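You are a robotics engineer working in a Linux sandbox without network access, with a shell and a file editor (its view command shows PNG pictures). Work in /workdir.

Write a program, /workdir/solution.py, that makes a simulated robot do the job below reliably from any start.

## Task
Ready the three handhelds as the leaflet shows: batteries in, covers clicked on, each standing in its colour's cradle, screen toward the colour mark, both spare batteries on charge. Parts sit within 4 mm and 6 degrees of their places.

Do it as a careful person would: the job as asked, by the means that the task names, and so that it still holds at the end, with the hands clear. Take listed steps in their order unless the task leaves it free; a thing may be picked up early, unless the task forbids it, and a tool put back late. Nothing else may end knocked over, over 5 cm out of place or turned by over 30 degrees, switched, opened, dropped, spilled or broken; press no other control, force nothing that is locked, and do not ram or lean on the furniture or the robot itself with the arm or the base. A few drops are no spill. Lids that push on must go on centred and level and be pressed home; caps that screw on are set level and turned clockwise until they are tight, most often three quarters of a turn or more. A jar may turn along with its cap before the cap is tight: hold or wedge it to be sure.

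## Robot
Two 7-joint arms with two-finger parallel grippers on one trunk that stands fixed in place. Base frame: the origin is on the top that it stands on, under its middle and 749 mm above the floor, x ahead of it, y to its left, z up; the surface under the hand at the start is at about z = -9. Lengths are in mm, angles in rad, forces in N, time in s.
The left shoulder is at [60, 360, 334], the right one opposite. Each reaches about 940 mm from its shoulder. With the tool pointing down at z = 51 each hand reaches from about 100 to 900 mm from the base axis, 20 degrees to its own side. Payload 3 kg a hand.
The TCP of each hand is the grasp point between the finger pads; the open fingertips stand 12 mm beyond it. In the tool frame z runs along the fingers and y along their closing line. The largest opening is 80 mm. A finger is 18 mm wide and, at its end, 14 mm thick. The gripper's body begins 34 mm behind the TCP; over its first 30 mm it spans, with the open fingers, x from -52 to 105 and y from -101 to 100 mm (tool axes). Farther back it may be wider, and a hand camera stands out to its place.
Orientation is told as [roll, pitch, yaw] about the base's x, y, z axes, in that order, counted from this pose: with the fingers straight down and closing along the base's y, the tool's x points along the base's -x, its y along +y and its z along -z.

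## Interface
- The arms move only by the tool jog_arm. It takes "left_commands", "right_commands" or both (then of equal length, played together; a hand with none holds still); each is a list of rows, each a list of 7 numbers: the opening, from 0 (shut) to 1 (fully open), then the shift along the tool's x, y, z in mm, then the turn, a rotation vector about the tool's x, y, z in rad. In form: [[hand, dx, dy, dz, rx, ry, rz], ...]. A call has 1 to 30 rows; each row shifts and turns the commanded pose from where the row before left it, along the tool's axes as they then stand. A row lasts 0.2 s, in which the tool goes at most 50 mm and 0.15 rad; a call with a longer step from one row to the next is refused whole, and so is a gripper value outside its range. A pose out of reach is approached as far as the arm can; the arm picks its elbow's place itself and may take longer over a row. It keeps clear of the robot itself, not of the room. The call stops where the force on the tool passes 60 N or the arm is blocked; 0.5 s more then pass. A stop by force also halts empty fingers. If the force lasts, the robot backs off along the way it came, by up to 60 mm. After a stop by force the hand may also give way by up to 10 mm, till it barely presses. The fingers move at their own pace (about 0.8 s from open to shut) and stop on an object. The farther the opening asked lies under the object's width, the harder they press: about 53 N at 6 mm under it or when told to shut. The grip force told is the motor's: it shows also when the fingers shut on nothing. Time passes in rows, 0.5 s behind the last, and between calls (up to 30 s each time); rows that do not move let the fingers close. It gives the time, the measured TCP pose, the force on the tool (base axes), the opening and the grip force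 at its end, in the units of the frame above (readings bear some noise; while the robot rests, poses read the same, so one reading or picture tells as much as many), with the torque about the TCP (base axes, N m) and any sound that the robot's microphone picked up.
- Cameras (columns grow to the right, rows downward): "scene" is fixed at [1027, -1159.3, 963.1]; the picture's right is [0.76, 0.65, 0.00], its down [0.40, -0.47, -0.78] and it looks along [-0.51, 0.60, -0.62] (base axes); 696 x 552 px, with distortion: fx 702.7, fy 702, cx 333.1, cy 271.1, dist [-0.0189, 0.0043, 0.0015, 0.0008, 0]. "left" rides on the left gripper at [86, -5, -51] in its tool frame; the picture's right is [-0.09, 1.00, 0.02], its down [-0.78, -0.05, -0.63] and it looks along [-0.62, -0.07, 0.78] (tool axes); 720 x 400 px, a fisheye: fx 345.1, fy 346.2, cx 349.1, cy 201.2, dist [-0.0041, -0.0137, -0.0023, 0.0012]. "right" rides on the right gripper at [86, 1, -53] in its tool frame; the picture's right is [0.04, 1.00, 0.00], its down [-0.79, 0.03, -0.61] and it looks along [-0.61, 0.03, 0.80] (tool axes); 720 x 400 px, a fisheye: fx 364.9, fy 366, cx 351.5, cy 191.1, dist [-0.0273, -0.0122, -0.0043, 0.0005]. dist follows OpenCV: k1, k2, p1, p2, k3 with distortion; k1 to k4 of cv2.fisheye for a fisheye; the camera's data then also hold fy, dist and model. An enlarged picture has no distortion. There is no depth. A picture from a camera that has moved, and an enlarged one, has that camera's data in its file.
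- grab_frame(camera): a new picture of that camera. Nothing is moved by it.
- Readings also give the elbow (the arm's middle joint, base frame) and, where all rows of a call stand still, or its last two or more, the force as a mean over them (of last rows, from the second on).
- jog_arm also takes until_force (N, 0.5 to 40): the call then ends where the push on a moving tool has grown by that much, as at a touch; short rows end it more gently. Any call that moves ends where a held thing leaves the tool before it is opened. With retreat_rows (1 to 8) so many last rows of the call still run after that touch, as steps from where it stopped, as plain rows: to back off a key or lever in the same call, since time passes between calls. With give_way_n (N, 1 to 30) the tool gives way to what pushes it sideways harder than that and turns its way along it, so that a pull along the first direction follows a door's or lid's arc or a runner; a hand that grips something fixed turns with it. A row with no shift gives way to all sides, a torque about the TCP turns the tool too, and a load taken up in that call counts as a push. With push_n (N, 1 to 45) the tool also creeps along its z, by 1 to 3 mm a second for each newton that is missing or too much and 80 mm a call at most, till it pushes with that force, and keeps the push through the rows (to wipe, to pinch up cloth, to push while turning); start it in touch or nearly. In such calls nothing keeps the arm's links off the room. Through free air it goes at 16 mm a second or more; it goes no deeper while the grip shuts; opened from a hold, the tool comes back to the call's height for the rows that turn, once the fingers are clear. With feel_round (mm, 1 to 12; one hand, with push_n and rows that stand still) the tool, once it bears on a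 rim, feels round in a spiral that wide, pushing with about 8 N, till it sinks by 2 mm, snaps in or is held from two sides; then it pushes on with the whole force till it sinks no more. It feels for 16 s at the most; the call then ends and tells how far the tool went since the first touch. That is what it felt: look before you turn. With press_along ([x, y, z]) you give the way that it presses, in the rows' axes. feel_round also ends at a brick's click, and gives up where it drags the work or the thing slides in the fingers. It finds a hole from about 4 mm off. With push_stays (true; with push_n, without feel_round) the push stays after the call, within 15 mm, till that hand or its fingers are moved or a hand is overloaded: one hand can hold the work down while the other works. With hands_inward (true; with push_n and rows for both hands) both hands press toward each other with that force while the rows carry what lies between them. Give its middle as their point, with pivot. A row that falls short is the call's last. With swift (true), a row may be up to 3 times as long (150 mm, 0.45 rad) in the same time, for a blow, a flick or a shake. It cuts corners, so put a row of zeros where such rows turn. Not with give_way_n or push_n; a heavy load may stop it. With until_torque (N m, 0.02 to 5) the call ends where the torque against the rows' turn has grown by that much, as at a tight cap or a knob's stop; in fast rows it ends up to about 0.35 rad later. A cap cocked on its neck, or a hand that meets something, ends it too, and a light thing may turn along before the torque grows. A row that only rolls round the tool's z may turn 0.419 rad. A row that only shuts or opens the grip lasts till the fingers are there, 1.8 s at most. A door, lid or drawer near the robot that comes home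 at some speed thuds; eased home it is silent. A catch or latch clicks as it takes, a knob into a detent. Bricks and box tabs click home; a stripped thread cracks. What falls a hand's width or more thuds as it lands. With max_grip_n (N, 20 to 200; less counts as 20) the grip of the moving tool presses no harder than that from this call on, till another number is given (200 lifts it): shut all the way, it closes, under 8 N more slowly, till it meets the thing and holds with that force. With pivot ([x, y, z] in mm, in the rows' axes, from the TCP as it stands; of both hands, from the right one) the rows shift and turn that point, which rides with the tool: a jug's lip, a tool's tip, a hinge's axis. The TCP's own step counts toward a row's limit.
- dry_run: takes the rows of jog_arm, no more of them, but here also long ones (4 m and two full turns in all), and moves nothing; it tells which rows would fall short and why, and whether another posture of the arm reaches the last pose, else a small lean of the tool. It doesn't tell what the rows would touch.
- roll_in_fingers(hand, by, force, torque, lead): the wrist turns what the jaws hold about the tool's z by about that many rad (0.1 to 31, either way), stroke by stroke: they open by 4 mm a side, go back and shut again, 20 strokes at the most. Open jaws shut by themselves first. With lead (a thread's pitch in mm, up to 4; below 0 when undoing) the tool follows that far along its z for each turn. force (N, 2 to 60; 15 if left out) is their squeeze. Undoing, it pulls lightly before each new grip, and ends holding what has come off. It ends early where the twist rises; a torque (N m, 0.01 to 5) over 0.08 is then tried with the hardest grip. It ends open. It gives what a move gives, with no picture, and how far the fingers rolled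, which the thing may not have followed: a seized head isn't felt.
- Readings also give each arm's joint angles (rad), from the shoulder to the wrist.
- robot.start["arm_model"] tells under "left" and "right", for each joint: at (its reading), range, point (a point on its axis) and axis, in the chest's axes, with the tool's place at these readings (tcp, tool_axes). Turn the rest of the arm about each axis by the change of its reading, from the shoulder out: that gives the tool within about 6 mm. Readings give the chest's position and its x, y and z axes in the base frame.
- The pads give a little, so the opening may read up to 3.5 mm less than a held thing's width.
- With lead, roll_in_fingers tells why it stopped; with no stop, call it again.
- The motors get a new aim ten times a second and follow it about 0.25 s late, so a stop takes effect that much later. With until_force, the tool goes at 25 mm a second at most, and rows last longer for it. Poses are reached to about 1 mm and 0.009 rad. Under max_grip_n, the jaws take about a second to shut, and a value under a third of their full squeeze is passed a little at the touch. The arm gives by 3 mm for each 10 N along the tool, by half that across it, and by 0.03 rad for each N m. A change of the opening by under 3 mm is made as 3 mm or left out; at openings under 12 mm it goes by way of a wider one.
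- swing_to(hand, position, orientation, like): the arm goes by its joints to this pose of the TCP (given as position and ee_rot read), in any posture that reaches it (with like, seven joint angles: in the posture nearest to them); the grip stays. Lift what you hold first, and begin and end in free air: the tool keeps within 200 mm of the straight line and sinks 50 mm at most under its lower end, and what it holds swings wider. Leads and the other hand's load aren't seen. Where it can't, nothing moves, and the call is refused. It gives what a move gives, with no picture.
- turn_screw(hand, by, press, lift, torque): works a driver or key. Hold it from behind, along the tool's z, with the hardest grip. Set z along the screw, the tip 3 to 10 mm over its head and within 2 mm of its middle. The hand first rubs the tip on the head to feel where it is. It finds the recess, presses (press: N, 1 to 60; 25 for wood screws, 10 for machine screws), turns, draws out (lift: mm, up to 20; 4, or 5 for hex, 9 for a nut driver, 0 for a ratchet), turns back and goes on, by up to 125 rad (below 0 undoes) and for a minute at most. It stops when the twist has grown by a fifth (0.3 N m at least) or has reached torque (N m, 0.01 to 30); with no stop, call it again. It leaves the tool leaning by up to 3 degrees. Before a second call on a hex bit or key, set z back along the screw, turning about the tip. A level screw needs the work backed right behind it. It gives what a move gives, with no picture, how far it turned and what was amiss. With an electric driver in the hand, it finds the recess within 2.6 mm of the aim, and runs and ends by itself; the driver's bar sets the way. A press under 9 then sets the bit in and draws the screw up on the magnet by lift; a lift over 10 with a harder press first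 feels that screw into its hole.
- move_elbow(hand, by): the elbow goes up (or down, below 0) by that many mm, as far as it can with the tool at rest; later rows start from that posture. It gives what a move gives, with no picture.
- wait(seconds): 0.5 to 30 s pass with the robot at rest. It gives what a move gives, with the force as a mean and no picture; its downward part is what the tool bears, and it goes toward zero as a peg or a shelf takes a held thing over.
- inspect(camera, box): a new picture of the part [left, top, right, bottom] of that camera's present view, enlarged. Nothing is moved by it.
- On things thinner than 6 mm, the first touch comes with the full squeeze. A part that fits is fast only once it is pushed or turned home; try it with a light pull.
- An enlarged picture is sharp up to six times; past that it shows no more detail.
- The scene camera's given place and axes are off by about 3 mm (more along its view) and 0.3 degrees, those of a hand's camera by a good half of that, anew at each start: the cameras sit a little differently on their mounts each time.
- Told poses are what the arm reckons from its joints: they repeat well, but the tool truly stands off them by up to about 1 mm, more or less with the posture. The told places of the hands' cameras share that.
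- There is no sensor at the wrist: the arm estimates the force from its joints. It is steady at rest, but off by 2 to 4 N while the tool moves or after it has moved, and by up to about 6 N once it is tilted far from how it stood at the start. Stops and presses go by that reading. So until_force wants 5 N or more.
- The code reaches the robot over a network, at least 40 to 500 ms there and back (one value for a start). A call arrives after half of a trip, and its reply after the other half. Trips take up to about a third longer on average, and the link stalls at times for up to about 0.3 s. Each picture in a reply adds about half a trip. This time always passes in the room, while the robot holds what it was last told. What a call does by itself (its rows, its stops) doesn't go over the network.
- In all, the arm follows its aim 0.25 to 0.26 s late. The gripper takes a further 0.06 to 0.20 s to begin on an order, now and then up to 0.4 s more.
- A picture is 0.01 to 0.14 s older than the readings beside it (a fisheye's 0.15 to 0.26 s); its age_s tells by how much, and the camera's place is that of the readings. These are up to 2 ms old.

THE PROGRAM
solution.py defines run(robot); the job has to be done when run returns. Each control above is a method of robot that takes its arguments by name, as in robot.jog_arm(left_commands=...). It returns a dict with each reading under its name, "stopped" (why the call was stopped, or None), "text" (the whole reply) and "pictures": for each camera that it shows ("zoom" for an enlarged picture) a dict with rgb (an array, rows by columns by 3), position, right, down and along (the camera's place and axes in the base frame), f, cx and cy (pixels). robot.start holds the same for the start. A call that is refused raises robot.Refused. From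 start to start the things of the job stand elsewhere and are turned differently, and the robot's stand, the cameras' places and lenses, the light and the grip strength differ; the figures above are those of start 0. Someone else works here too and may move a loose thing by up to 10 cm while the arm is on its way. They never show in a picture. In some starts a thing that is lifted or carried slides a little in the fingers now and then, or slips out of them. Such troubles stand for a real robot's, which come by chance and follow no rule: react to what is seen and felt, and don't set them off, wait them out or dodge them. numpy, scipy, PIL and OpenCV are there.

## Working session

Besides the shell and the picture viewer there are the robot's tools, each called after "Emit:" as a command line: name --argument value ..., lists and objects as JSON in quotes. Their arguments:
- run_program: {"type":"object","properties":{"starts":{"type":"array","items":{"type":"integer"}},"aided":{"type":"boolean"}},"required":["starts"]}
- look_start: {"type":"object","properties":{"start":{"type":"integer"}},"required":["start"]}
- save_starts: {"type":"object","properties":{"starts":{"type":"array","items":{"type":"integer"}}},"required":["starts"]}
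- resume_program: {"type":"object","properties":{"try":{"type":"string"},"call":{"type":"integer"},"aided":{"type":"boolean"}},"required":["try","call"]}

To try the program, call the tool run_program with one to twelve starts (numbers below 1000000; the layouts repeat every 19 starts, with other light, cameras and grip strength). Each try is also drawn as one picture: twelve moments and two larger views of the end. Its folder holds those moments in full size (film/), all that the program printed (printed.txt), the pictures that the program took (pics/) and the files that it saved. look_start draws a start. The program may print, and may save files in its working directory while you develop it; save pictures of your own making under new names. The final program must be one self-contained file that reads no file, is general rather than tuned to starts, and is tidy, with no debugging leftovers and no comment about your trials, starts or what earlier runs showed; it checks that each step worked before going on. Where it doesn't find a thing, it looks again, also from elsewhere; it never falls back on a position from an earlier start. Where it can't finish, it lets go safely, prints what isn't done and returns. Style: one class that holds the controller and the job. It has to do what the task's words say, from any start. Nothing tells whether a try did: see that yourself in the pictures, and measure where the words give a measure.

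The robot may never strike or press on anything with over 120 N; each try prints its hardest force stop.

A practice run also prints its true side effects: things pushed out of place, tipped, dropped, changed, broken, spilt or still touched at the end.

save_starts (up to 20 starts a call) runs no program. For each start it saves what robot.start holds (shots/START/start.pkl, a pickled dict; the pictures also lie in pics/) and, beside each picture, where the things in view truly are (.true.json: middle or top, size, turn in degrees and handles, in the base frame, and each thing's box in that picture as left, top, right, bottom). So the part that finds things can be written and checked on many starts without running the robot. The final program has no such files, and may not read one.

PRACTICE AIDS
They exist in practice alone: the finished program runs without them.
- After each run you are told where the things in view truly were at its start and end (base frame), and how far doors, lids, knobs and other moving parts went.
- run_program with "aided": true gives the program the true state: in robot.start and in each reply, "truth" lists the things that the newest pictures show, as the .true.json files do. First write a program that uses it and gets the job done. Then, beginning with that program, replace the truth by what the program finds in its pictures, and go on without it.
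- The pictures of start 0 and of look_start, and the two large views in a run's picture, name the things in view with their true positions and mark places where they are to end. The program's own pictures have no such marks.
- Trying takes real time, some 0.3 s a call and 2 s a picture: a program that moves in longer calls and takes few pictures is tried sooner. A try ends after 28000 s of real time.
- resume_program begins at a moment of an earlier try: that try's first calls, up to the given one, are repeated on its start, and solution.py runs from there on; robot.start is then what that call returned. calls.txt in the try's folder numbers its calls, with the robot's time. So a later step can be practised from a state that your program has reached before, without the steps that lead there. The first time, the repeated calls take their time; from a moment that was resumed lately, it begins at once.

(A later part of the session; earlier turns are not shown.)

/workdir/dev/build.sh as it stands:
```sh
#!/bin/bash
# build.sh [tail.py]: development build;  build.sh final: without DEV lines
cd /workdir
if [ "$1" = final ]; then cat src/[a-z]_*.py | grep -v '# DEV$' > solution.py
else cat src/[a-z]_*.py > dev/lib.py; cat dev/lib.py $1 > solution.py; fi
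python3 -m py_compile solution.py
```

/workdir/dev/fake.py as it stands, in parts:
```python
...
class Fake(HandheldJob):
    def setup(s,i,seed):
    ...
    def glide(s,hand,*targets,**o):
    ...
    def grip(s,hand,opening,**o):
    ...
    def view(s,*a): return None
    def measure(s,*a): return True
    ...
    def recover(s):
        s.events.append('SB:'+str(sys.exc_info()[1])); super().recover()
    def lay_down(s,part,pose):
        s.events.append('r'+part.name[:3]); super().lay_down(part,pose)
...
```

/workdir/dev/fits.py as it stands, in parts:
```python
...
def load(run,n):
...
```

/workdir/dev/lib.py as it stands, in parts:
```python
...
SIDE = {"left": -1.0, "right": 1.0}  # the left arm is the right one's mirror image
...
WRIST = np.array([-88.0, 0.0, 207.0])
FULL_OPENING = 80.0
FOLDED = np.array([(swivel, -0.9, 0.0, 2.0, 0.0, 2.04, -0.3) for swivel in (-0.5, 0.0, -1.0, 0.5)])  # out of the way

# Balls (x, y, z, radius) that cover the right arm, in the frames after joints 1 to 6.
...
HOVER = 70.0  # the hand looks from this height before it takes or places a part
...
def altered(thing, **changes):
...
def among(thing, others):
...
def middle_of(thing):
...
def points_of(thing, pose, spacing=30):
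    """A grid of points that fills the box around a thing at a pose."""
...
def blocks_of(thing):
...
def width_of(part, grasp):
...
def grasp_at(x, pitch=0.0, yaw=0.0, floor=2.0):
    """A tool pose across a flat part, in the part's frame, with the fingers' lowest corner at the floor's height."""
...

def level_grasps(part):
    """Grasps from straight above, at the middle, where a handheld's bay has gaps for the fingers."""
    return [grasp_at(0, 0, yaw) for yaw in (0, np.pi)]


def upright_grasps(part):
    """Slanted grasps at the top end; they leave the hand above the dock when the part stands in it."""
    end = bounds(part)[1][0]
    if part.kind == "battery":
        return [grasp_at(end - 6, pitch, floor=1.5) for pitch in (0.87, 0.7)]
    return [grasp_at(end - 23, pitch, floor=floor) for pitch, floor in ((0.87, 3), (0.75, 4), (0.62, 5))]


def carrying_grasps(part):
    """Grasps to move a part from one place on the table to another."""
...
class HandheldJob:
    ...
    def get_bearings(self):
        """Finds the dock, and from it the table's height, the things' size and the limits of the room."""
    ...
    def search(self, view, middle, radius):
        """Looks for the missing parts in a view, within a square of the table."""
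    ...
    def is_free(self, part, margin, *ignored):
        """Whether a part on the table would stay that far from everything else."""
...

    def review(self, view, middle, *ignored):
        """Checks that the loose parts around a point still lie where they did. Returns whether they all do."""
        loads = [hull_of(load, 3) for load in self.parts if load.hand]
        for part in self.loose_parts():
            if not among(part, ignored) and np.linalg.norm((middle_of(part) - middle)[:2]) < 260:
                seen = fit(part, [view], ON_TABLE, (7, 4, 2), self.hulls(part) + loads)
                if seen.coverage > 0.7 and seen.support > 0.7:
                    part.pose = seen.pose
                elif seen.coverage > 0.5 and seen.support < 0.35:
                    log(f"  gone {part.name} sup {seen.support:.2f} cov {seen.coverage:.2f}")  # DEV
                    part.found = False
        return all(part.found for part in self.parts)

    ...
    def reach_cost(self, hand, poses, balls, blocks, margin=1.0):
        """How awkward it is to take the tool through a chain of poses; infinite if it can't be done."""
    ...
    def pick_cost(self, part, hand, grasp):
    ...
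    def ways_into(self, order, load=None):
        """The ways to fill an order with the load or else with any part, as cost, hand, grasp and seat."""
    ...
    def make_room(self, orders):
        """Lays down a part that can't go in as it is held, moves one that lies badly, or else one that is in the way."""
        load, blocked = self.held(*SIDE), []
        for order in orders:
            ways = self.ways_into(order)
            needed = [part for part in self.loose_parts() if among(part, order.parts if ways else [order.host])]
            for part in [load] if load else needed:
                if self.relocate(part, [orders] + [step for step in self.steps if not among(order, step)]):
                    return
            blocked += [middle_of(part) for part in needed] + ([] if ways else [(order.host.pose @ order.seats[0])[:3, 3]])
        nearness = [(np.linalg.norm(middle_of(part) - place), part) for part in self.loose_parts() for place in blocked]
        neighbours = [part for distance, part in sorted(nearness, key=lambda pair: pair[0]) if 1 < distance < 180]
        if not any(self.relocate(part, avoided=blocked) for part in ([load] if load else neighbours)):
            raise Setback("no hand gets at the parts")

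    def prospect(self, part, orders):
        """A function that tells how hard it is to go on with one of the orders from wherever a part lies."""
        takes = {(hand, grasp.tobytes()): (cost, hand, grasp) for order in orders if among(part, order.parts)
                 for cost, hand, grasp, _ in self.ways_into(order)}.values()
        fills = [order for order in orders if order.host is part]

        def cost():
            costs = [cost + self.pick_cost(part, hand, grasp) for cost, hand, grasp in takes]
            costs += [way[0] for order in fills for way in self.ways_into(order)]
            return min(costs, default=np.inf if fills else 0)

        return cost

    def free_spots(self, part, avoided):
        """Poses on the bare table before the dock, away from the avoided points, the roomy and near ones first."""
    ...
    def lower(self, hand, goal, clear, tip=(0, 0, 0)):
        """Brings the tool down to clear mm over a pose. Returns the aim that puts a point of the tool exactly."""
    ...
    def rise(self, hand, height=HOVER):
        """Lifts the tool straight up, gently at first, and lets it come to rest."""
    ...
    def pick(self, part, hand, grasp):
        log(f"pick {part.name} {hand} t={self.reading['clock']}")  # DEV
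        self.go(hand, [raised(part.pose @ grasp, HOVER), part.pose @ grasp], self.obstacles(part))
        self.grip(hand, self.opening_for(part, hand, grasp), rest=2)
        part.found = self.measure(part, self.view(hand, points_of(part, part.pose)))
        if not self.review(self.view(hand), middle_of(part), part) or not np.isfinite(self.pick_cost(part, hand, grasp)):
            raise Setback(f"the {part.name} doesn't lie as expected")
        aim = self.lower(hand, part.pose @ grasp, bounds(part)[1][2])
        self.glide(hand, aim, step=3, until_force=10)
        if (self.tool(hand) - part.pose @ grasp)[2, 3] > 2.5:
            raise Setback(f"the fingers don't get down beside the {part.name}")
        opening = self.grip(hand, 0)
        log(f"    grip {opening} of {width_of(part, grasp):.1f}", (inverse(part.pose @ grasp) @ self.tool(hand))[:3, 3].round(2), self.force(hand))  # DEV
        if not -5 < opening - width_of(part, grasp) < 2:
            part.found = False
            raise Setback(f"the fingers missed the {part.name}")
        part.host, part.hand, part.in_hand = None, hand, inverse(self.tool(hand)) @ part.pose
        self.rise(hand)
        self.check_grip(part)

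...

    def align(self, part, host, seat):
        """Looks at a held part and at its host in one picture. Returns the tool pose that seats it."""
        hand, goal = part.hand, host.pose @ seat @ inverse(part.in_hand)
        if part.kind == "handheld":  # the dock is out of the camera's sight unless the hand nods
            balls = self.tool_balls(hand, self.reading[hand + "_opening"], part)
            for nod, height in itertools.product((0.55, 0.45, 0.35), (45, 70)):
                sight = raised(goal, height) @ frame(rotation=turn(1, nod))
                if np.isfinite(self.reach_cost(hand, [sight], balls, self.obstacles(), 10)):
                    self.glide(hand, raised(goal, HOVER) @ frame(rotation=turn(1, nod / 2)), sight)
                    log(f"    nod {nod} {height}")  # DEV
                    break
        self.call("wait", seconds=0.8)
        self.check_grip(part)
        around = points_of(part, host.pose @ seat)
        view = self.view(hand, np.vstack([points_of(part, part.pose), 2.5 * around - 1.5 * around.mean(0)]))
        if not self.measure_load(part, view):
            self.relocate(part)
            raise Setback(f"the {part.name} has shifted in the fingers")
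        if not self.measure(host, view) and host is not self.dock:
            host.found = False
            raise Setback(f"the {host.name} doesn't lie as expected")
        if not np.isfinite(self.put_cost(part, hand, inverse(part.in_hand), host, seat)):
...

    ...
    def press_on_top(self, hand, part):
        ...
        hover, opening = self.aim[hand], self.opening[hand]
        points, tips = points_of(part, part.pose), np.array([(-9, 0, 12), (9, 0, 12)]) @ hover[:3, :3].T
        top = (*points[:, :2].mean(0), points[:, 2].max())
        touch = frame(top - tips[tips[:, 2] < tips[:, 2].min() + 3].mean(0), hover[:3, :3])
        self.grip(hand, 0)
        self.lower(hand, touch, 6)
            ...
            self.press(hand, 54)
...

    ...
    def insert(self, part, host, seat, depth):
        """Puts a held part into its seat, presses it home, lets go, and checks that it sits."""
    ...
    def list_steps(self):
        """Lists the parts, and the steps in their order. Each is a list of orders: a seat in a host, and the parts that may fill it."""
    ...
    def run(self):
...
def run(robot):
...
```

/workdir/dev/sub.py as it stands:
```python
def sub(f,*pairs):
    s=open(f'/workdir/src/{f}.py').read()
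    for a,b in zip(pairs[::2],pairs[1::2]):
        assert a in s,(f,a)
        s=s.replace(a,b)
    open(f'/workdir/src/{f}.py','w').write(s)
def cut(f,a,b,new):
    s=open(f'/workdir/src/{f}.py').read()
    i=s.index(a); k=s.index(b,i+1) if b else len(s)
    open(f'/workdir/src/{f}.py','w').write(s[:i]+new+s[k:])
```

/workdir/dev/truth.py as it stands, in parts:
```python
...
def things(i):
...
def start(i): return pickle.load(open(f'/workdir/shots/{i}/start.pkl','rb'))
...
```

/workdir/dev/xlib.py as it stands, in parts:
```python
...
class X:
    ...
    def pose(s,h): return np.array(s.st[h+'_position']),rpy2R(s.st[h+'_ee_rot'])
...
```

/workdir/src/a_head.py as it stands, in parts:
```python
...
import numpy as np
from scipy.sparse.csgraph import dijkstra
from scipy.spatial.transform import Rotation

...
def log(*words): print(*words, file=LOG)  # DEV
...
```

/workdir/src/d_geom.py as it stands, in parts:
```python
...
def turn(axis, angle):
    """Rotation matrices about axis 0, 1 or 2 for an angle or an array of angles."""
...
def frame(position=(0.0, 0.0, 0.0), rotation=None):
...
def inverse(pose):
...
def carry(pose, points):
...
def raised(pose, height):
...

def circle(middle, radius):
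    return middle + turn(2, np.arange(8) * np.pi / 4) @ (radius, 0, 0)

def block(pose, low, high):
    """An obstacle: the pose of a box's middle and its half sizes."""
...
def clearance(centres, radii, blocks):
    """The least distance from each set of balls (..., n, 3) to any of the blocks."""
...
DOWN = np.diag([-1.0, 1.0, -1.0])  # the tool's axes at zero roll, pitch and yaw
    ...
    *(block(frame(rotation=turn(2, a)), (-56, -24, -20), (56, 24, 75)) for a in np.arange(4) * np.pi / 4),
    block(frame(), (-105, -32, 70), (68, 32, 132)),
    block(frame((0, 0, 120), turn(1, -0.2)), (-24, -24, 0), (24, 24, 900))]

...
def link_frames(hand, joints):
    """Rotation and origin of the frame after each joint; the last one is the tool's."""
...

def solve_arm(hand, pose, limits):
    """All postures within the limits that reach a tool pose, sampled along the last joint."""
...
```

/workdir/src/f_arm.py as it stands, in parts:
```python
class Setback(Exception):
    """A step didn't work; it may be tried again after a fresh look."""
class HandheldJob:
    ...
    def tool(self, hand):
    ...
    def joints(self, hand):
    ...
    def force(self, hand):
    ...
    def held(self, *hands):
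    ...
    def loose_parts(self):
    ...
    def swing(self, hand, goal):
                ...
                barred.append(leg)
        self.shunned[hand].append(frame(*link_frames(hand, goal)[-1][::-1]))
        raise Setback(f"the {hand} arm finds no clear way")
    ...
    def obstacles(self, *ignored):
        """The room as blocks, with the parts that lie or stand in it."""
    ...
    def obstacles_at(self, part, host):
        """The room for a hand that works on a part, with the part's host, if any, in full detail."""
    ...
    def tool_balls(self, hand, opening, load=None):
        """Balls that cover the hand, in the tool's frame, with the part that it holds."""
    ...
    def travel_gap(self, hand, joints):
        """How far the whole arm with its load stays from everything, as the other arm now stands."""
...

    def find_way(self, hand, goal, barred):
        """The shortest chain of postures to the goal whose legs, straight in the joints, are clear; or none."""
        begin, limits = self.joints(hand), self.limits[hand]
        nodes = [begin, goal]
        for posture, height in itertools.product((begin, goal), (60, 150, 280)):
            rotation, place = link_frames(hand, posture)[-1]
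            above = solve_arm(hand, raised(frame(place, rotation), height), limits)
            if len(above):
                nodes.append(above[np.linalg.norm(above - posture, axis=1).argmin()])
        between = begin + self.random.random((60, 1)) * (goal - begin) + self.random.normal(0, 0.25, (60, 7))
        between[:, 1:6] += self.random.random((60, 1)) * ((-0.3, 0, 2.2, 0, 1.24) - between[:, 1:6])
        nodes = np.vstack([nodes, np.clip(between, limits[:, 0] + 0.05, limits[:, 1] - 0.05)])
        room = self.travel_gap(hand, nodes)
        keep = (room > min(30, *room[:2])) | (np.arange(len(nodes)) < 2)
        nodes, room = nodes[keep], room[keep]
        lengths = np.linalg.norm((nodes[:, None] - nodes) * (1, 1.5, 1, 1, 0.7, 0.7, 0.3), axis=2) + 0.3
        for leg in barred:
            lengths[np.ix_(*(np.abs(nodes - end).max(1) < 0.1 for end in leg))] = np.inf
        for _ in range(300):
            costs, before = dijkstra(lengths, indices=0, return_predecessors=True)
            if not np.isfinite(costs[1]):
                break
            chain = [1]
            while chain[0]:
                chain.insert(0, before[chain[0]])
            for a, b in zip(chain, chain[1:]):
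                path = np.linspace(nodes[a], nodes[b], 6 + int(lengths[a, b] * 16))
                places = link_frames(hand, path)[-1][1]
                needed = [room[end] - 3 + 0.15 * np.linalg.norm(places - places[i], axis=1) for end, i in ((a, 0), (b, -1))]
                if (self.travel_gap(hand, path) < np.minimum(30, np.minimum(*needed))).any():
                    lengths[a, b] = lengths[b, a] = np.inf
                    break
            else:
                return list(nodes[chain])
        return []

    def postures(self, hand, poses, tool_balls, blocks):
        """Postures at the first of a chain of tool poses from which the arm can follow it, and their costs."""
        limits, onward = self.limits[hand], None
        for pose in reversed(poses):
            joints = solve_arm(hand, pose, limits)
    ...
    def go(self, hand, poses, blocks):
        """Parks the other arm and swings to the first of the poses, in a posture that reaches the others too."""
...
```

View /workdir/dev/a.png

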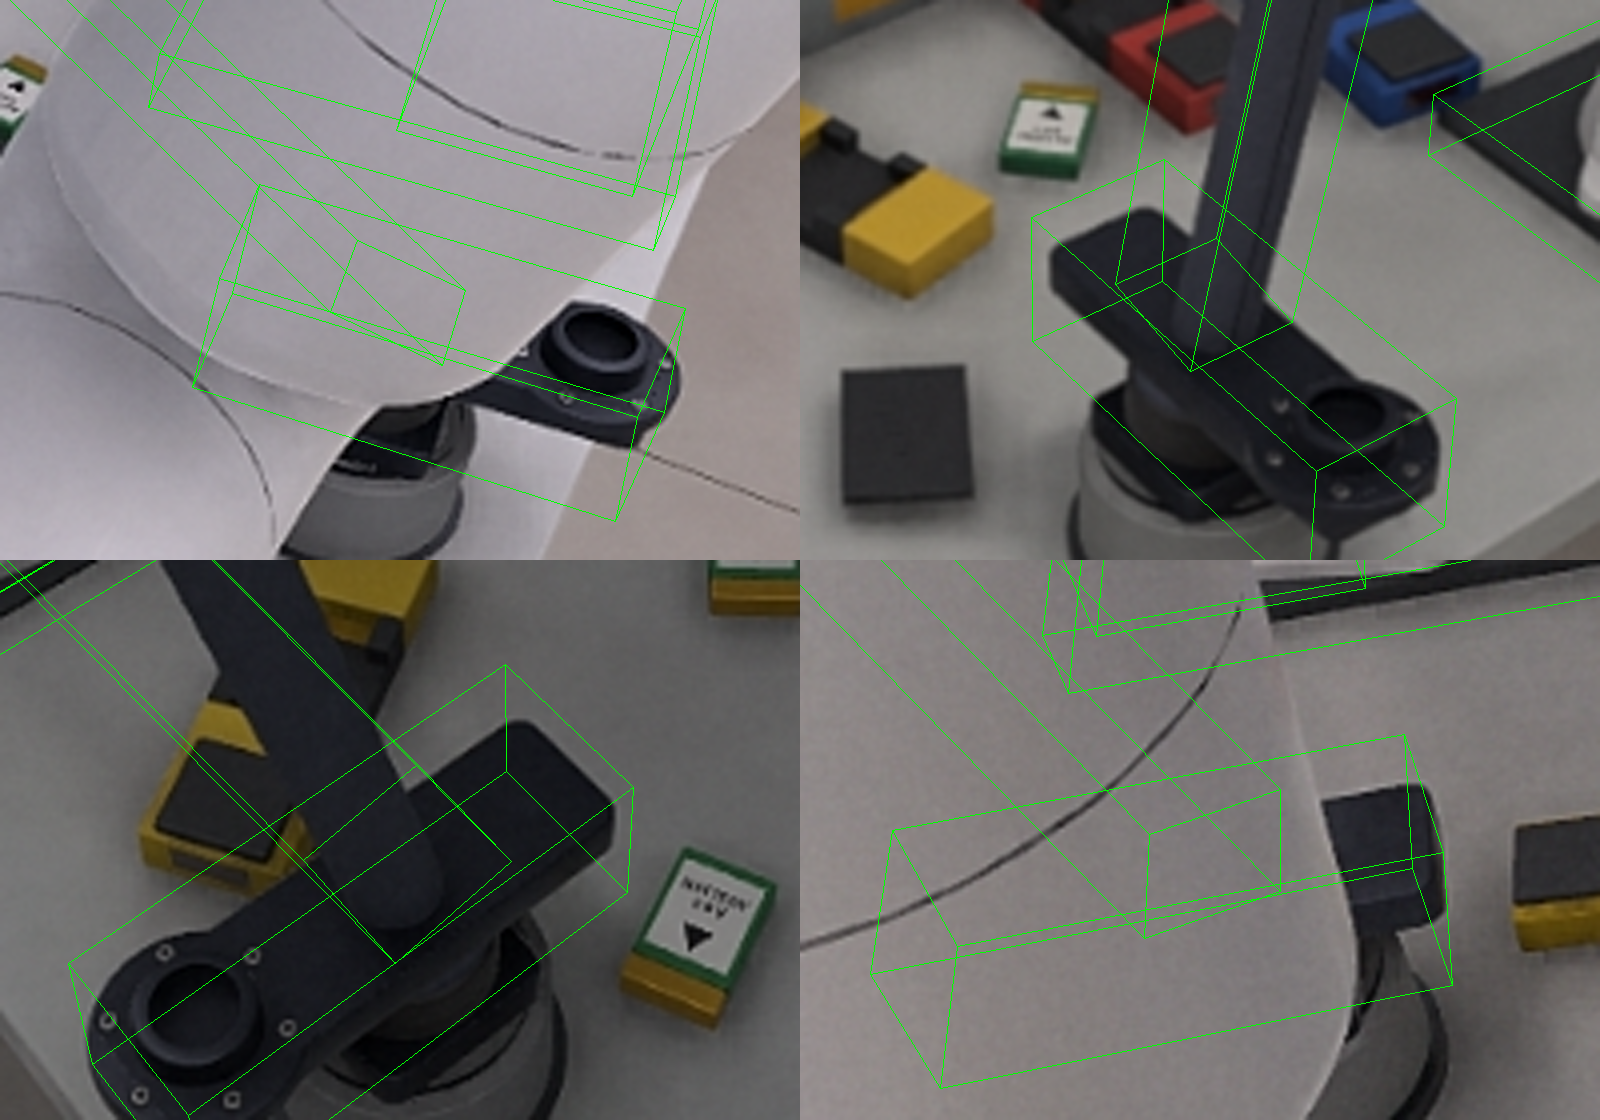

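```bash
cd /workdir && python3 - <<'E'
exec(open('dev/sub.py').read())
sub('d_geom','''    block(frame(), (-105, -32, 70), (68, 32, 132)),
    block(frame((0, 0, 120), turn(1, -0.2)), (-24, -24, 0), (24, 24, 900))]''','''    block(frame(), (-105, -25, 70), (60, 25, 128)),
    block(frame((0, 0, 120), turn(1, -0.2)), (-20, -20, 0), (20, 20, 900))]''')
E
dev/build.sh; cat > /tmp/dbg.py <<'E'
import sys; sys.path.insert(0,'/workdir/dev')
from fake import *
class D(Fake):
    def find_way(s,hand,goal,barred):
        w=super().find_way(hand,goal,barred)
        if not w:
            b=s.joints(hand); print('  noway',hand,b.round(1),link_frames(hand,b)[-1][1].round(),goal.round(1),link_frames(hand,goal)[-1][1].round(),s.travel_gap(hand,np.array([b,goal])).round(),s.travel_gap(hand,np.linspace(b,goal,9)).round(), bool(s.held(hand)))
        return w
    def persist(s,action,*a):
        try: return super().persist(action,*a)
        except Setback:
            for o in a[0]: print('  ways',o.name,len(s.ways_into(o)))
            raise
for i in map(int,sys.argv[1:]):
    class R: start=truth.start(i); Refused=KeyboardInterrupt
    j=D(R); j.setup(i,0); print(i); j.run()
E
(python3 /tmp/dbg.py 0 4 5 10 > /tmp/f1.txt 2>&1 &  python3 /tmp/dbg.py 15 16 17 14 > /tmp/f2.txt 2>&1; wait; cat /tmp/f1.txt /tmp/f2.txt | grep -v Stopped | tr -s ' ' | cut -c1-260)
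```

```text
0
 noway left [ 0.5 -0.9 0. 2. 0. 2. -0.3] [233. 266. 636.] [ 1.9 0.3 -0.7 2.6 -2.5 -0.4 1.4] [123. 83. 75.] [95. 35.] [ 95. 23. 1. 37. 115. 142. 146. 37. 35.] False
4
 noway right [-0.5 -0.9 0. 2. 0. 2. -0.3] [ 233. -454. 636.] [ 1.1 0.7 0.1 1.7 -0.1 0.7 1.6] [317. 267. 74.] [142. 17.] [142. 190. 228. 168. 118. 110. 90. 37. 17.] False
 noway left [-0.5 -0.9 0. 2. 0. 2. -0.3] [233. 454. 636.] [-0.9 -0.7 1.7 3. 1.5 0.7 -0.9] [317. 267. 74.] [142. 17.] [142. 120. 102. 86. 72. 62. 23. 2. 17.] False
 noway right [-0.5 -0.9 0. 2. 0. 2. -0.3] [ 233. -454. 636.] [ 1.3 0.7 -0. 1.7 -0.3 0.7 1.8] [298. 273. 76.] [142. 20.] [142. 195. 235. 167. 116. 113. 93. 31. 20.] False
 noway right [-0.5 -0.9 0. 2. 0. 2. -0.3] [ 233. -454. 636.] [ 0.6 1. 0.8 1.7 -0.6 0.8 -1.2] [212. 299. 76.] [142. 31.] [142. 180. 204. 110. 65. 68. 52. -10. 31.] False
 noway left [-0.5 -0.9 0. 2. 0. 2. -0.3] [233. 454. 636.] [-0.8 -0.4 1.7 3. 2.1 0.3 -1.4] [298. 273. 76.] [142. 33.] [142. 127. 116. 110. 107. 93. 26. -7. 33.] False
 noway left [ 1. 0.3 -0.7 2.8 -2.7 -0.4 -0.5] [212. 299. 76.] [ 0.8 0.7 -1.4 2.8 1. 0.6 1.7] [240. 609. 76.] [40. 70.] [ 40. 25. -24. -4. -4. 32. 35. 43. 70.] True
 ways the red handheld in its cradle 0
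 ways the blue handheld in its cradle 4
 noway left [ 1. 0.3 -0.7 2.8 -2.7 -0.4 -0.5] [212. 299. 76.] [-0.4 0.7 1.3 2.7 -1. 0.6 -1.3] [164. 22. 76.] [40. 67.] [ 40. 10. -14. -17. -26. -23. -7. 25. 67.] True
5
 noway right [ 2.7 1.5 -1.4 2.9 1.7 1.5 -0. ] [ 285. -174. 90.] [ 1.4 0.9 -0.5 1.4 0.7 1.7 0.2] [247. 172. 82.] [16. 47.] [ 16. -25. -58. -61. -76. -71. -44. -15. 47.] False
 noway right [ 2.7 1.5 -1.4 2.9 1.7 1.5 -0. ] [ 285. -174. 90.] [-0.5 -0.9 0. 2. 0. 2. -0.3] [ 233. -454. 636.] [ 16. 142.] [ 16. -18. -3. 29. 106. 154. 165. 235. 142.] False
 noway right [ 2.7 1.5 -1.4 2.9 1.7 1.5 -0. ] [ 285. -174. 90.] [-0.5 -0.9 0. 2. 0. 2. -0.3] [ 233. -454. 636.] [ 16. 142.] [ 16. -18. -3. 29. 106. 154. 165. 235. 142.] False
 noway right [ 2.7 1.5 -1.4 2.9 1.7 1.5 -0. ] [ 285. -174. 90.] [-0.5 -0.9 0. 2. 0. 2. -0.3] [ 233. -454. 636.] [ 16. 142.] [ 16. -18. -3. 29. 106. 154. 165. 235. 142.] False
 noway right [ 2.7 1.5 -1.4 2.9 1.7 1.5 -0. ] [ 285. -174. 90.] [-0.5 -0.9 0. 2. 0. 2. -0.3] [ 233. -454. 636.] [ 16. 142.] [ 16. -18. -3. 29. 106. 154. 165. 235. 142.] False
 noway right [ 2.7 1.5 -1.4 2.9 1.7 1.5 -0. ] [ 285. -174. 90.] [-0.5 -0.9 0. 2. 0. 2. -0.3] [ 233. -454. 636.] [ 16. 142.] [ 16. -18. -3. 29. 106. 154. 165. 235. 142.] False
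 ways the red handheld in its cradle 4
 ways the yellow handheld in its cradle 4
 ways the blue handheld in its cradle 4
 noway right [ 2.7 1.5 -1.4 2.9 1.7 1.5 -0. ] [ 285. -174. 90.] [-0.5 -0.9 0. 2. 0. 2. -0.3] [ 233. -454. 636.] [ 16. 142.] [ 16. -18. -3. 29. 106. 154. 165. 235. 142.] False
10
 noway left [ 1.5 0.5 -0.1 2.1 -1. 0.7 -0.9] [ 239. -176. 82.] [ 0.5 0.8 0.3 1.3 0.4 1.8 -2.4] [ 428. -131. 199.] [19. 44.] [ 19. 4. 19. 9. -3. -9. -12. -4. 44.] True
 noway left [ 1.5 0.5 -0.1 2.1 -1. 0.7 -0.9] [ 239. -176. 82.] [ 1.2 0.2 -0.1 2.6 2.2 0.4 0.5] [269. -2. 82.] [19. 70.] [19. 22. 9. -0. 2. 17. 38. 58. 70.] True
 noway right [ 0.3 0.3 0.2 2.1 0.3 1.5 -2.8] [ 426. -131. 197.] [ 1.8 0.7 -1.5 2.9 1.4 0.7 -0.8] [ 341. -378. 76.] [33. 43.] [ 33. 2. -32. -28. -26. -26. -8. 8. 43.] False
15
 ways a spare battery 4
16
 noway left [ 0.4 0.4 0.2 1.9 0.3 1.6 -2.7] [400. 28. 206.] [-0.3 -1. 2. 2.1 1.2 1. -0.6] [ -13. -199. 84.] [33. 11.] [ 33. 118. 174. 110. 49. -16. -64. -59. 11.] False
 noway left [ 0.4 0.3 0.2 1.9 0.3 1.7 -2.7] [400. 28. 276.] [-0.1 -1.5 1.7 2.1 1.8 1.2 -0.8] [ -14. -216. 86.] [95. 26.] [ 95. 168. 166. 114. 30. -34. -65. -34. 26.] False
 noway right [-0.5 -0.9 0. 2. 0. 2. -0.3] [ 233. -454. 636.] [-0.3 -0.3 2. 2.8 -2.4 -0.5 -0.5] [ -14. -216. 86.] [142. 34.] [142. 131. 123. 118. 118. 108. 70. -22. 34.] False
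 ways a spare battery 3
17
 noway left [-0.6 0.5 1.3 2.7 -1. 0.5 -1.6] [278. 55. 88.] [ 0.2 -0.2 2.1 2.8 -0.2 1. -0.3] [-17. 173. 79.] [56. 15.] [ 56. 67. 67. 18. -10. -64. -43. -10. 15.] False
 noway left [-0.6 0.5 1.3 2.7 -1. 0.5 -1.6] [278. 55. 88.] [ 1. -1.1 1.8 3. 1.2 1.1 -1.3] [-17. 173. 79.] [56. 14.] [ 56. 53. 51. 12. -28. -44. -3. 21. 14.] False
 noway right [-0.5 -0.9 0. 2. 0. 2. -0.3] [ 233. -454. 636.] [-0.1 -1.1 1.9 2.2 1.2 0.9 0.7] [-17. 173. 78.] [142. 12.] [142. 125. 114. 73. 6. -56. -70. -5. 12.] False
 noway right [-0.5 -0.9 0. 2. 0. 2. -0.3] [ 233. -454. 636.] [-0.1 -1.1 2. 2.2 1. 0.6 -2.2] [-17. 173. 79.] [142. 14.] [142. 126. 114. 74. 6. -59. -35. -19. 14.] False
 noway left [-0.5 -0.9 0. 2. 0. 2. -0.3] [233. 454. 636.] [ 1.6 0.3 0.7 2.7 2.4 -0.5 0.2] [-17. 173. 78.] [142. 12.] [142. 185. 218. 236. 199. 75. 21. -58. 12.] False
 ways the blue handheld's cover 4
14
 noway right [ 0.4 0.8 1.1 2.3 -1.1 0.8 -1.4] [ 65. 149. 92.] [-0.5 -0.9 0. 2. 0. 2. -0.3] [ 233. -454. 636.] [ 24. 140.] [ 24. 65. 93. 85. 100. 115. 130. 135. 140.] False
 ways the red handheld in its cradle 2
 ways the blue handheld in its cradle 4
```

```bash
cd /workdir && cat > /tmp/dbg2.py <<'E'
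import sys; sys.path.insert(0,'/workdir/dev')
from fake import *
for i in range(0,39):
    class R: start=truth.start(i); Refused=KeyboardInterrupt
    j=Fake(R); j.setup(i,0); j.look_at=lambda *a,**k:0; j.get_bearings(); j.list_steps(); out=[]
    for o in j.steps[2]:
        p=o.parts[0]; p.pose=j.dock.pose@o.seats[0]; p.found=p.done=True
    for o in j.steps[2]+j.steps[3]:
        w=j.ways_into(o); out.append(f"{len(w)}:{min([x[0] for x in w],default=99):.1f}")
    o=j.steps[2][0]; part=o.parts[0]; rooms=[]
    for o in (j.steps[2][0],j.steps[3][0]):
      part=o.parts[0]
      for g in o.grasps:
        balls=j.tool_balls('right',width_of(part,g)+6)
        rooms.append(min(clearance(carry(raised(j.dock.pose@o.seats[0]@g,h),balls[:,:3]),balls[:,3],j.obstacles_at(part,j.dock)) for h in range(3,70,5)))
    if i<19 or '0:' in str(out): print(i,f"{j.dock.scale:.3f}",out,np.round(rooms,1))
E
python3 /tmp/dbg2.py
```

```text
0 1.017 ['6:0.5', '6:0.4', '6:0.5', '4:0.9', '2:0.8'] [ 6.3  8.  10.   3.9  5.6]
1 1.069 ['4:0.7', '1:1.2', '4:0.6', '3:1.0', '3:0.9'] [  7.5   8.8  10.5 -30.1 -36.6]
2 1.011 ['4:0.7', '4:0.7', '4:0.8', '4:1.3', '4:1.1'] [ 6.2  7.9  9.3 -4.9 -4.7]
3 1.011 ['6:0.5', '6:0.5', '6:0.5', '4:1.5', '4:1.2'] [  6.2   7.9   9.9 -16.3 -23.2]
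4 0.934 ['0:99.0', '1:1.1', '4:0.8', '3:1.6', '3:1.8'] [ -8.5  -9.9  -9.3 -23.8 -29.4]
5 0.972 ['4:0.7', '4:0.7', '4:0.7', '4:1.6', '4:1.1'] [  5.5   7.5   9.5 -21.9 -26.2]
6 0.940 ['6:0.7', '6:0.6', '6:0.5', '3:1.0', '3:0.9'] [5.  7.3 8.8 3.5 2.5]
7 1.030 ['3:0.6', '3:0.6', '4:0.5', '4:1.0', '4:0.6'] [ 6.6  8.2 10.1  3.6  5.9]
8 0.972 ['4:0.7', '6:0.6', '6:0.5', '4:1.0', '2:0.9'] [5.5 7.5 5.4 4.  0.6]
9 0.959 ['6:0.5', '6:0.5', '6:0.5', '4:1.0', '4:0.9'] [5.3 7.4 9.3 4.  3.5]
10 0.953 ['6:0.5', '5:0.5', '3:0.5', '3:1.2', '1:2.7'] [ 5.2  7.4  9.1  3.2 -2.8]
11 1.069 ['3:0.4', '2:0.5', '2:0.7', '4:1.4', '4:1.3'] [  7.5   8.8  10.5 -42.3 -41.6]
12 1.005 ['4:0.4', '6:0.5', '6:0.5', '4:1.0', '4:0.8'] [6.  7.8 9.9 4.  3.6]
13 1.082 ['6:0.4', '4:0.5', '4:0.5', '4:1.4', '4:1.4'] [  7.8   9.1  10.7 -20.8 -26.9]
14 1.062 ['2:0.8', '2:0.7', '4:0.8', '4:1.7', '4:1.5'] [  7.3   3.2  -0.6 -43.6 -49.4]
15 1.011 ['3:0.4', '6:0.4', '6:0.4', '4:0.8', '4:0.6'] [6.2 7.9 9.9 4.  5. ]
16 0.959 ['4:0.7', '4:0.7', '6:0.6', '3:1.1', '4:1.0'] [ 5.3  7.4  9.3  4.  -2.1]
17 1.011 ['6:0.5', '6:0.6', '4:0.6', '4:1.4', '4:1.4'] [  6.2   7.9   9.9 -37.2 -43.9]
18 0.953 ['2:0.8', '1:0.8', '1:0.9', '3:2.4', '3:2.5'] [  5.2   7.4   9.1 -44.9 -51.3]
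20 1.069 ['4:0.7', '0:99.0', '3:0.7', '4:1.0', '3:0.9'] [  7.5   8.8  10.5 -36.6 -42.7]
23 0.934 ['0:99.0', '4:0.9', '4:0.8', '2:2.5', '2:3.2'] [ -4.6  -9.8 -13.5 -15.3 -21. ]
```

```bash
cd /workdir && python3 - <<'E'
import sys,glob,re,numpy as np; sys.path.insert(0,'dev')
import truth,pickle
D=pickle.load(open('dev/docks.pkl','rb'))
for f in sorted(glob.glob('runs/01[2-7]*/log.txt')):
    i=int(re.search(r'start(\d+)',f)[1])
    for l in open(f):
        if l.startswith('leaflet'):
            c=np.array(eval(l[l.index('[['):])); t=[t for t in truth.things(i) if t['name']=='leaflet'][0]
            a=np.radians(t['yaw']+90); R=np.array([[np.cos(a),-np.sin(a),0],[np.sin(a),np.cos(a),0],[0,0,1]])
            print(i,((c-t['centre'])@R).round().tolist(),t['size'],t['centre'][2])
for i in range(19):
    t=[t for k in(i,i+19) for t in truth.things(k) if t['name']=='leaflet'][0]
    d=(D[i]+D[i+19])/2; print(i,((np.array(t['centre'])-d[:3,3])@d[:3,:3]).round()[:2],round(t['yaw']+90-np.degrees(np.arctan2(d[1,0],d[0,0]))),t['size'],end='; ')
E
```

```text
5 [[-104.0, 245.0, -143.0], [-108.0, -260.0, -143.0], [70.0, 243.0, 158.0], [67.0, -262.0, 158.0]] [454.0, 208.0, 287.0] 137.0
5 [[-106.0, 243.0, -143.0], [-109.0, -260.0, -143.0], [68.0, 242.0, 160.0], [66.0, -261.0, 160.0]] [454.0, 208.0, 287.0] 137.0
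3 [[-104.0, 244.0, -143.0], [-107.0, -258.0, -143.0], [70.0, 244.0, 159.0], [68.0, -259.0, 159.0]] [452.0, 207.0, 285.0] 139.0
9 [[-102.0, 251.0, -138.0], [-97.0, -254.0, -138.0], [66.0, 253.0, 151.0], [70.0, -253.0, 151.0]] [434.0, 199.0, 274.0] 137.0
9 [[-104.0, 246.0, -137.0], [-99.0, -231.0, -137.0], [63.0, 248.0, 155.0], [68.0, -229.0, 155.0]] [434.0, 199.0, 274.0] 137.0
0 [237.  65.] 16 [436.0, 200.0, 275.0]; 1 [ 190. -179.] 8 [418.0, 192.0, 264.0]; 2 [194.  78.] -3 [426.0, 195.0, 269.0]; 3 [230.  36.] -6 [452.0, 207.0, 285.0]; 4 [ 198. -120.] 9 [389.0, 178.0, 246.0]; 5 [207.  77.] -1 [454.0, 208.0, 287.0]; 6 [ 243. -117.] 8 [447.0, 205.0, 283.0]; 7 [208.  99.] 4 [393.0, 180.0, 248.0]; 8 [210. -19.] 14 [394.0, 181.0, 249.0]; 9 [260. -58.] 3 [434.0, 199.0, 274.0]; 10 [ 249. -102.] -9 [438.0, 201.0, 277.0]; 11 [202.  21.] -13 [431.0, 198.0, 272.0]; 12 [ 238. -177.] -2 [397.0, 182.0, 251.0]; 13 [ 186. -161.] -1 [410.0, 188.0, 259.0]; 14 [175. -46.] 0 [455.0, 208.0, 287.0]; 15 [265.  46.] 6 [405.0, 186.0, 256.0]; 16 [218. -26.] 8 [415.0, 190.0, 262.0]; 17 [205. -39.] -10 [430.0, 197.0, 272.0]; 18 [186. -45.] -7 [389.0, 178.0, 246.0]; 
```

```bash
cd /workdir
python3 - <<'E'
exec(open('dev/sub.py').read())
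sub('b_robot_const','FULL_OPENING = 80.0\n','''FULL_OPENING = 80.0
LEVERS = np.array([1.0, 1.2, 1.0, 1.0, 0.6, 0.6, 0.3])  # how much each joint's turn moves the hand
''')
cut('f_arm','    def find_way(','    def postures(','''    def find_way(self, hand, goal, barred):
        """A chain of postures to the goal whose legs, straight in the joints, are clear; empty if none is found.

        Chains grow from both ends, at first upward and then at random, until two of them can be joined.
        """
        ends, limits = np.array([self.joints(hand), goal]), self.limits[hand]
        places, rooms = link_frames(hand, ends)[-1][1], self.travel_gap(hand, ends)

        def farthest(begin, end):
            if any(np.abs(np.subtract(leg, pair)).max() < 0.1 for leg in barred for pair in ((begin, end), (end, begin))):
                return begin
            path = np.linspace(begin, end, 3 + int(30 * np.linalg.norm((end - begin) * LEVERS)))
            away = np.linalg.norm(link_frames(hand, path)[-1][1][:, None] - places, axis=2)
            blocked = self.travel_gap(hand, path) < np.minimum((rooms - 3 + 0.1 * away).min(1), 25)
            return path[max(blocked.argmax() - 3, 0)] if blocked.any() else end

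        def detour(posture, upward):
            above = solve_arm(hand, raised(tool_pose(hand, posture), 70), limits) if upward else []
            if len(above):
                return above[np.linalg.norm(above - posture, axis=1).argmin()]
            relaxed = np.r_[posture[0], -0.3, 0, 2.2, 0, 1.24, posture[6]]
            target = posture + self.random.random() * (relaxed - posture) + self.random.normal(0, 0.35, 7)
            return np.clip(target, limits[:, 0] + 0.05, limits[:, 1] - 0.05)

        trees = [[[end]] for end in ends]
        for attempt in range(400):
            own, others = trees[::1 - 2 * (attempt % 2)]
            chain = own[-1 if attempt < 7 else self.random.integers(len(own))]
            tip = farthest(chain[-1], detour(chain[-1], attempt < 7)) if attempt else chain[-1]
            if np.abs(tip - chain[-1]).max() > 0.05:
                chain = chain + [tip]
                own.append(chain)
            other = min(others, key=lambda other: np.linalg.norm((other[-1] - chain[-1]) * LEVERS))
            tip = farthest(other[-1], chain[-1])
            if tip is chain[-1]:
                way, *rest = (chain + other[::-1])[::1 - 2 * (attempt % 2)]
                way = [way]
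                while rest:
                    skip = next((i for i in range(len(rest) - 1, 0, -1) if farthest(way[-1], rest[i]) is rest[i]), 0)
                    way, rest = way + [rest[skip]], rest[skip + 1:]
                return way
            if attempt >= 7 and np.abs(tip - other[-1]).max() > 0.15:
                others.append(other + [tip])
        return []

''')
sub('f_arm','frame(*link_frames(hand, goal)[-1][::-1])','tool_pose(hand, goal)')
sub('d_geom','def solve_arm(','''def tool_pose(hand, joints):
    rotation, place = link_frames(hand, joints)[-1]
    return frame(place, rotation)


def solve_arm(''')
sub('a_head','from scipy.sparse.csgraph import dijkstra\n','')
sub('e_things','''    return [grasp_at(end - 23, pitch, floor=floor) for pitch, floor in ((0.87, 3), (0.75, 4), (0.62, 5))]
''','''    return [grasp_at(end - inset, pitch, floor=floor) for inset, pitch, floor in ((21, 0.87, 3), (21, 0.7, 4), (11, 0.91, 3))]
''','''def level_grasps(part):''','''def touch_on(part, rotation):
    """The tool pose with this rotation at which the shut fingers just touch the top of a part."""
    poses, halves = map(np.array, zip(*blocks_of(part)))
    heights = poses[:, 2, 3] + (np.abs(poses[:, 2, :3]) * halves).sum(1)
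    highest = heights > heights.max() - 2
    middle = np.average(poses[highest, :2, 3], 0, halves[highest].prod(1))
    tips = np.array([(-9, 0, 12), (9, 0, 12)]) @ rotation.T
    return frame((*middle, heights.max()) - tips[tips[:, 2] < tips[:, 2].min() + 3].mean(0), rotation)


def level_grasps(part):''')
sub('i_handle','''        points, tips = points_of(part, part.pose), np.array([(-9, 0, 12), (9, 0, 12)]) @ hover[:3, :3].T
        top = (*points[:, :2].mean(0), points[:, 2].max())
        touch = frame(top - tips[tips[:, 2] < tips[:, 2].min() + 3].mean(0), hover[:3, :3])
''','''        touch = touch_on(part, hover[:3, :3])
''','''    def align(self''','''    def slide(self, part, hand, rotation, shift):
        """Draws a part over the table under the shut fingertips."""
        log(f"slide {part.name} {hand} {middle_of(part).round()} by {shift.round()} t={self.reading['clock']}")  # DEV
        touch = touch_on(part, rotation)
        self.go(hand, [raised(touch, HOVER), touch, frame(shift) @ touch], self.obstacles(part))
        self.grip(hand, FULL_OPENING, rest=2)
        self.confirm(part, hand)
        touch = touch_on(part, rotation)
        self.grip(hand, 0)
        self.lower(hand, touch, 6)
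        part.found = False
        if not self.glide(hand, raised(touch, -7), step=2, until_force=7):
            raise Setback(f"the fingers missed the {part.name}")
        pressing = raised(self.aim[hand], -3.5)
        self.glide(hand, pressing, rest=1)
        log("    pressing", self.force(hand), (self.tool(hand) - touch)[:3, 3].round(1))  # DEV
        self.glide(hand, frame(shift) @ pressing, until_force=20)
        log("    slid", self.force(hand), (self.tool(hand) - touch)[:3, 3].round(1))  # DEV
        part.pose = self.aim[hand] @ inverse(pressing) @ part.pose
        self.rise(hand)
        self.grip(hand, FULL_OPENING, rest=2)
        self.search(self.view(hand), middle_of(part), 100)

    def align(self''','''        part.found = self.measure(part, self.view(hand, points_of(part, part.pose)))
        if not self.review(self.view(hand), middle_of(part), part) or not np.isfinite(self.pick_cost(part, hand, grasp)):
            raise Setback(f"the {part.name} doesn't lie as expected")
''','''        self.confirm(part, hand)
        if not np.isfinite(self.pick_cost(part, hand, grasp)):
            raise Setback(f"the {part.name} can't be taken as planned")
''')
sub('g_look','''    def review(self''','''    def confirm(self, part, hand):
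        """Measures a part with the hand that hovers over it, and checks on its neighbours."""
        part.found = self.measure(part, self.view(hand, points_of(part, part.pose)))
        if not self.review(self.view(hand), middle_of(part), part):
            raise Setback(f"the {part.name} or a part near it has been moved")

    def review(self''')
sub('h_plan','''        nearness = [''','''        if not load and any(self.draw_out(part) for part in self.loose_parts() if among(part, stuck)):
            return
        nearness = [''','''        load, blocked = self.held(*SIDE), []
''','''        load, blocked, stuck = self.held(*SIDE), [], []
''','''            blocked += [middle_of''','''            stuck += needed
            blocked += [middle_of''','''    def prospect(''','''    def draw_out(self, part):
        """Slides a part that no hand can grasp away from the fixtures. Returns whether it could."""
        fixtures, middle = self.obstacles(*self.loose_parts())[1:], carry(self.dock.pose, (-150, -60, 0))
        balls, ends = {hand: self.tool_balls(hand, 0) for hand in SIDE}, []

        def ease(shift):
            place = middle_of(part) + shift
            return min(clearance(place[None], 0, fixtures), 170) - 0.2 * np.linalg.norm(place - middle)

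        for shift in np.vstack([circle(0, distance, 24) for distance in (50, 90, 130)]):
            if all(self.is_free(altered(part, pose=frame(share * shift) @ part.pose), 20 * share - 8, part)
                   for share in np.linspace(0.2, 1, 6)):
                ends.append((ease(shift) - ease(0), shift))
        for gain, shift in sorted(ends, key=lambda end: -end[0])[:12]:
            ways = []
            for hand, yaw, pitch in itertools.product(SIDE, np.arange(16) * np.pi / 8, (0, 0.45, 0.85) * (gain > 15)):
                touch = touch_on(part, turn(2, yaw) @ turn(1, pitch) @ DOWN)
                poses = [raised(touch, HOVER), touch, frame(shift) @ touch]
                ways.append((self.reach_cost(hand, poses, balls[hand], self.obstacles(part), 3), hand, touch[:3, :3]))
            cost, hand, rotation = min(ways, key=lambda way: way[0], default=(np.inf, None, None))
            if np.isfinite(cost):
                self.slide(part, hand, rotation, shift)
                return True
        return False

    def prospect(''','* (gain > 15))','* int(gain > 15))')
sub('d_geom','''def circle(middle, radius):
    return middle + turn(2, np.arange(8) * np.pi / 4) @ (radius, 0, 0)''','''def circle(middle, radius, count=8):
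    return middle + turn(2, np.arange(count) * 2 * np.pi / count) @ (radius, 0, 0)''')
s=open('dev/fake.py').read()
s=s.replace("    def lay_down(","""    def slide(s,part,hand,rotation,shift):
        s.events.append('SLIDE'+part.name[:3]); touch=touch_on(part,rotation)
        s.go(hand,[raised(touch,HOVER),touch,frame(shift)@touch],s.obstacles(part)); s.glide(hand,touch,frame(shift)@touch); part.pose=frame(shift)@part.pose; s.rise(hand)
    def lay_down(""").replace("s.events.append('SB:'+str(sys.exc_info()[1]))","s.events.append('SB:'+str(sys.exc_info()[1])[-12:].replace(' ','_'))")
open('dev/fake.py','w').write(s)
E
cat > dev/fk.sh <<'E'
#!/bin/bash
# fk.sh SEED layouts...
cd /workdir; s=$1; shift
echo "$@" | tr ' ' '\n' | xargs -P2 -n1 timeout 500 python3 dev/fake.py $s 2>&1 | grep -v ^Stopped | cut -c1-300
E
chmod +x dev/fk.sh; dev/build.sh; dev/fk.sh 0 $(seq 0 18)
```

```text
0 19s left 0 maxpick 3.1 rcov rred []
2 34s left 0 maxpick 3.1 rred ryel rblu []
1 60s left 0 maxpick 2.5 rbat rcov SLIDEcov rred ryel rblu rbat []
3 33s left 0 maxpick 4.0 rred rblu rbat rbat []
4 38s left 0 maxpick 2.7 rcov rred ryel rblu rbat []
5 41s left 0 maxpick 1.4 rred rblu rbat rbat []
6 36s left 0 maxpick 2.6 rcov rcov ryel rblu SLIDEbat rbat []
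8 26s left 0 maxpick 3.6 rblu ryel []
7 42s left 0 maxpick 1.5 rred ryel rcov rblu rbat []
9 31s left 0 maxpick 4.7 rcov rcov rred rblu []
10 23s left 0 maxpick 3.1 ryel rblu rbat rbat []
11 30s left 0 maxpick 3.4 ryel rcov rbat SLIDEbat []
12 32s left 0 maxpick 2.3 rred rcov ryel rblu []
14 24s left 4 maxpick 3.8 ryel rbat SB:at_the_parts SB:at_the_parts SB:at_the_parts SB:at_the_parts SB:at_the_parts SB:at_the_parts [('red handheld', [248.0, 383.0]), ('blue handheld', [244.0, 298.0]), ('battery', [106.0, -35.0]), ('battery', [276.0, 637.0])]
13 37s left 0 maxpick 2.9 rblu rbat rcov rred SLIDEbat []
15 30s left 1 maxpick 2.1 rbat rcov rcov rbat SB:at_the_parts SB:at_the_parts SB:at_the_parts SB:at_the_parts SB:at_the_parts SB:at_the_parts []
16 47s left 0 maxpick 2.6 rred rblu rbat rbat []
18 32s left 0 maxpick 2.9 rcov rred ryel rblu rbat SLIDEbat []
17 63s left 0 maxpick 3.8 SB:no_clear_way rcov rred rblu rbat rbat []
```

```bash
cd /workdir && cat > /tmp/dbg.py <<'E'
import sys; sys.path.insert(0,'/workdir/dev')
from fake import *
i=int(sys.argv[2])
class R: start=truth.start(i); Refused=KeyboardInterrupt
j=Fake(R); j.setup(i,int(sys.argv[1])); j.run()
step=next(s for s in j.steps if s)
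for o in step:
    print(o.name,[(round(w[0],1),w[1]) for w in j.ways_into(o)])
for p in j.loose_parts():
    print(p.name,middle_of(p).round(),round(np.degrees(np.arctan2(p.pose[1,0],p.pose[0,0]))),[(k,h,round(float(c),1)) for k,g in enumerate(carrying_grasps(p)) for h in SIDE if np.isfinite(c:=j.pick_cost(p,h,g))])
    f=j.prospect(p,step); old=p.pose; ok=[]
    S=j.free_spots(p,[])
    for k,pose in enumerate(S[:900]):
        p.pose=pose
        if np.isfinite(f()): ok.append(k)
        if len(ok)>10: break
    p.pose=old; print('  spots',len(S),ok)
E
python3 /tmp/dbg.py 0 14
```

```text
Stopped, as no hand gets at the parts. Not done: the red handheld in its cradle, the blue handheld in its cradle, a spare battery, a spare battery.
the red handheld in its cradle [(np.float64(0.8), 'left'), (np.float64(0.5), 'left')]
the blue handheld in its cradle [(np.float64(0.8), 'left'), (np.float64(0.4), 'left'), (np.float64(0.8), 'right'), (np.float64(0.4), 'right')]
red handheld [248. 383.  12.] -171 []
  spots 492 [0, 1, 10, 11, 12, 15, 16, 17, 18, 19, 20]
blue handheld [244. 298.  12.] 15 []
  spots 502 [0, 3, 10, 11, 12, 14, 16, 17, 19, 20, 22]
battery [106. -35.   3.] 24 [(3, 'left', 1.7), (8, 'left', 1.0), (8, 'right', 1.0), (10, 'left', 0.8), (10, 'right', 1.3), (15, 'right', 1.8), (17, 'left', 1.5), (19, 'left', 1.1), (19, 'right', 1.2), (22, 'left', 1.5), (22, 'right', 2.5), (24, 'left', 0.8), (24, 'right', 0.6), (26, 'left', 0.8), (26, 'right', 0.6), (31, 'left', 0.7), (31, 'right', 1.6)]
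  spots 854 [0, 1, 2, 3, 4, 5, 6, 7, 8, 9, 10]
battery [276. 637.   3.] -150 [(0, 'left', 1.2), (1, 'left', 1.1), (2, 'left', 1.2), (3, 'left', 1.1), (4, 'left', 1.0), (5, 'left', 1.0), (6, 'left', 1.1), (7, 'left', 1.1), (8, 'left', 1.2), (9, 'left', 0.4), (10, 'left', 1.3), (11, 'left', 0.5), (12, 'left', 1.1), (13, 'left', 0.4), (14, 'left', 0.9), (15, 'left', 0.6), (16, 'left', 0.6), (17, 'left', 1.1), (18, 'left', 0.7), (19, 'left', 1.2), (20, 'left', 0.6), (21, 'left', 1.1), (22, 'left', 0.7), (23, 'left', 1.1), (24, 'left', 1.5), (25, 'left', 0.5), (26, 'left', 1.8), (27, 'left', 0.5), (28, 'left', 1.4), (29, 'left', 0.5), (30, 'left', 1.2), (31, 'left', 0.6)]
  spots 864 [0, 1, 2, 3, 4, 5, 6, 7, 8, 9, 10]
```

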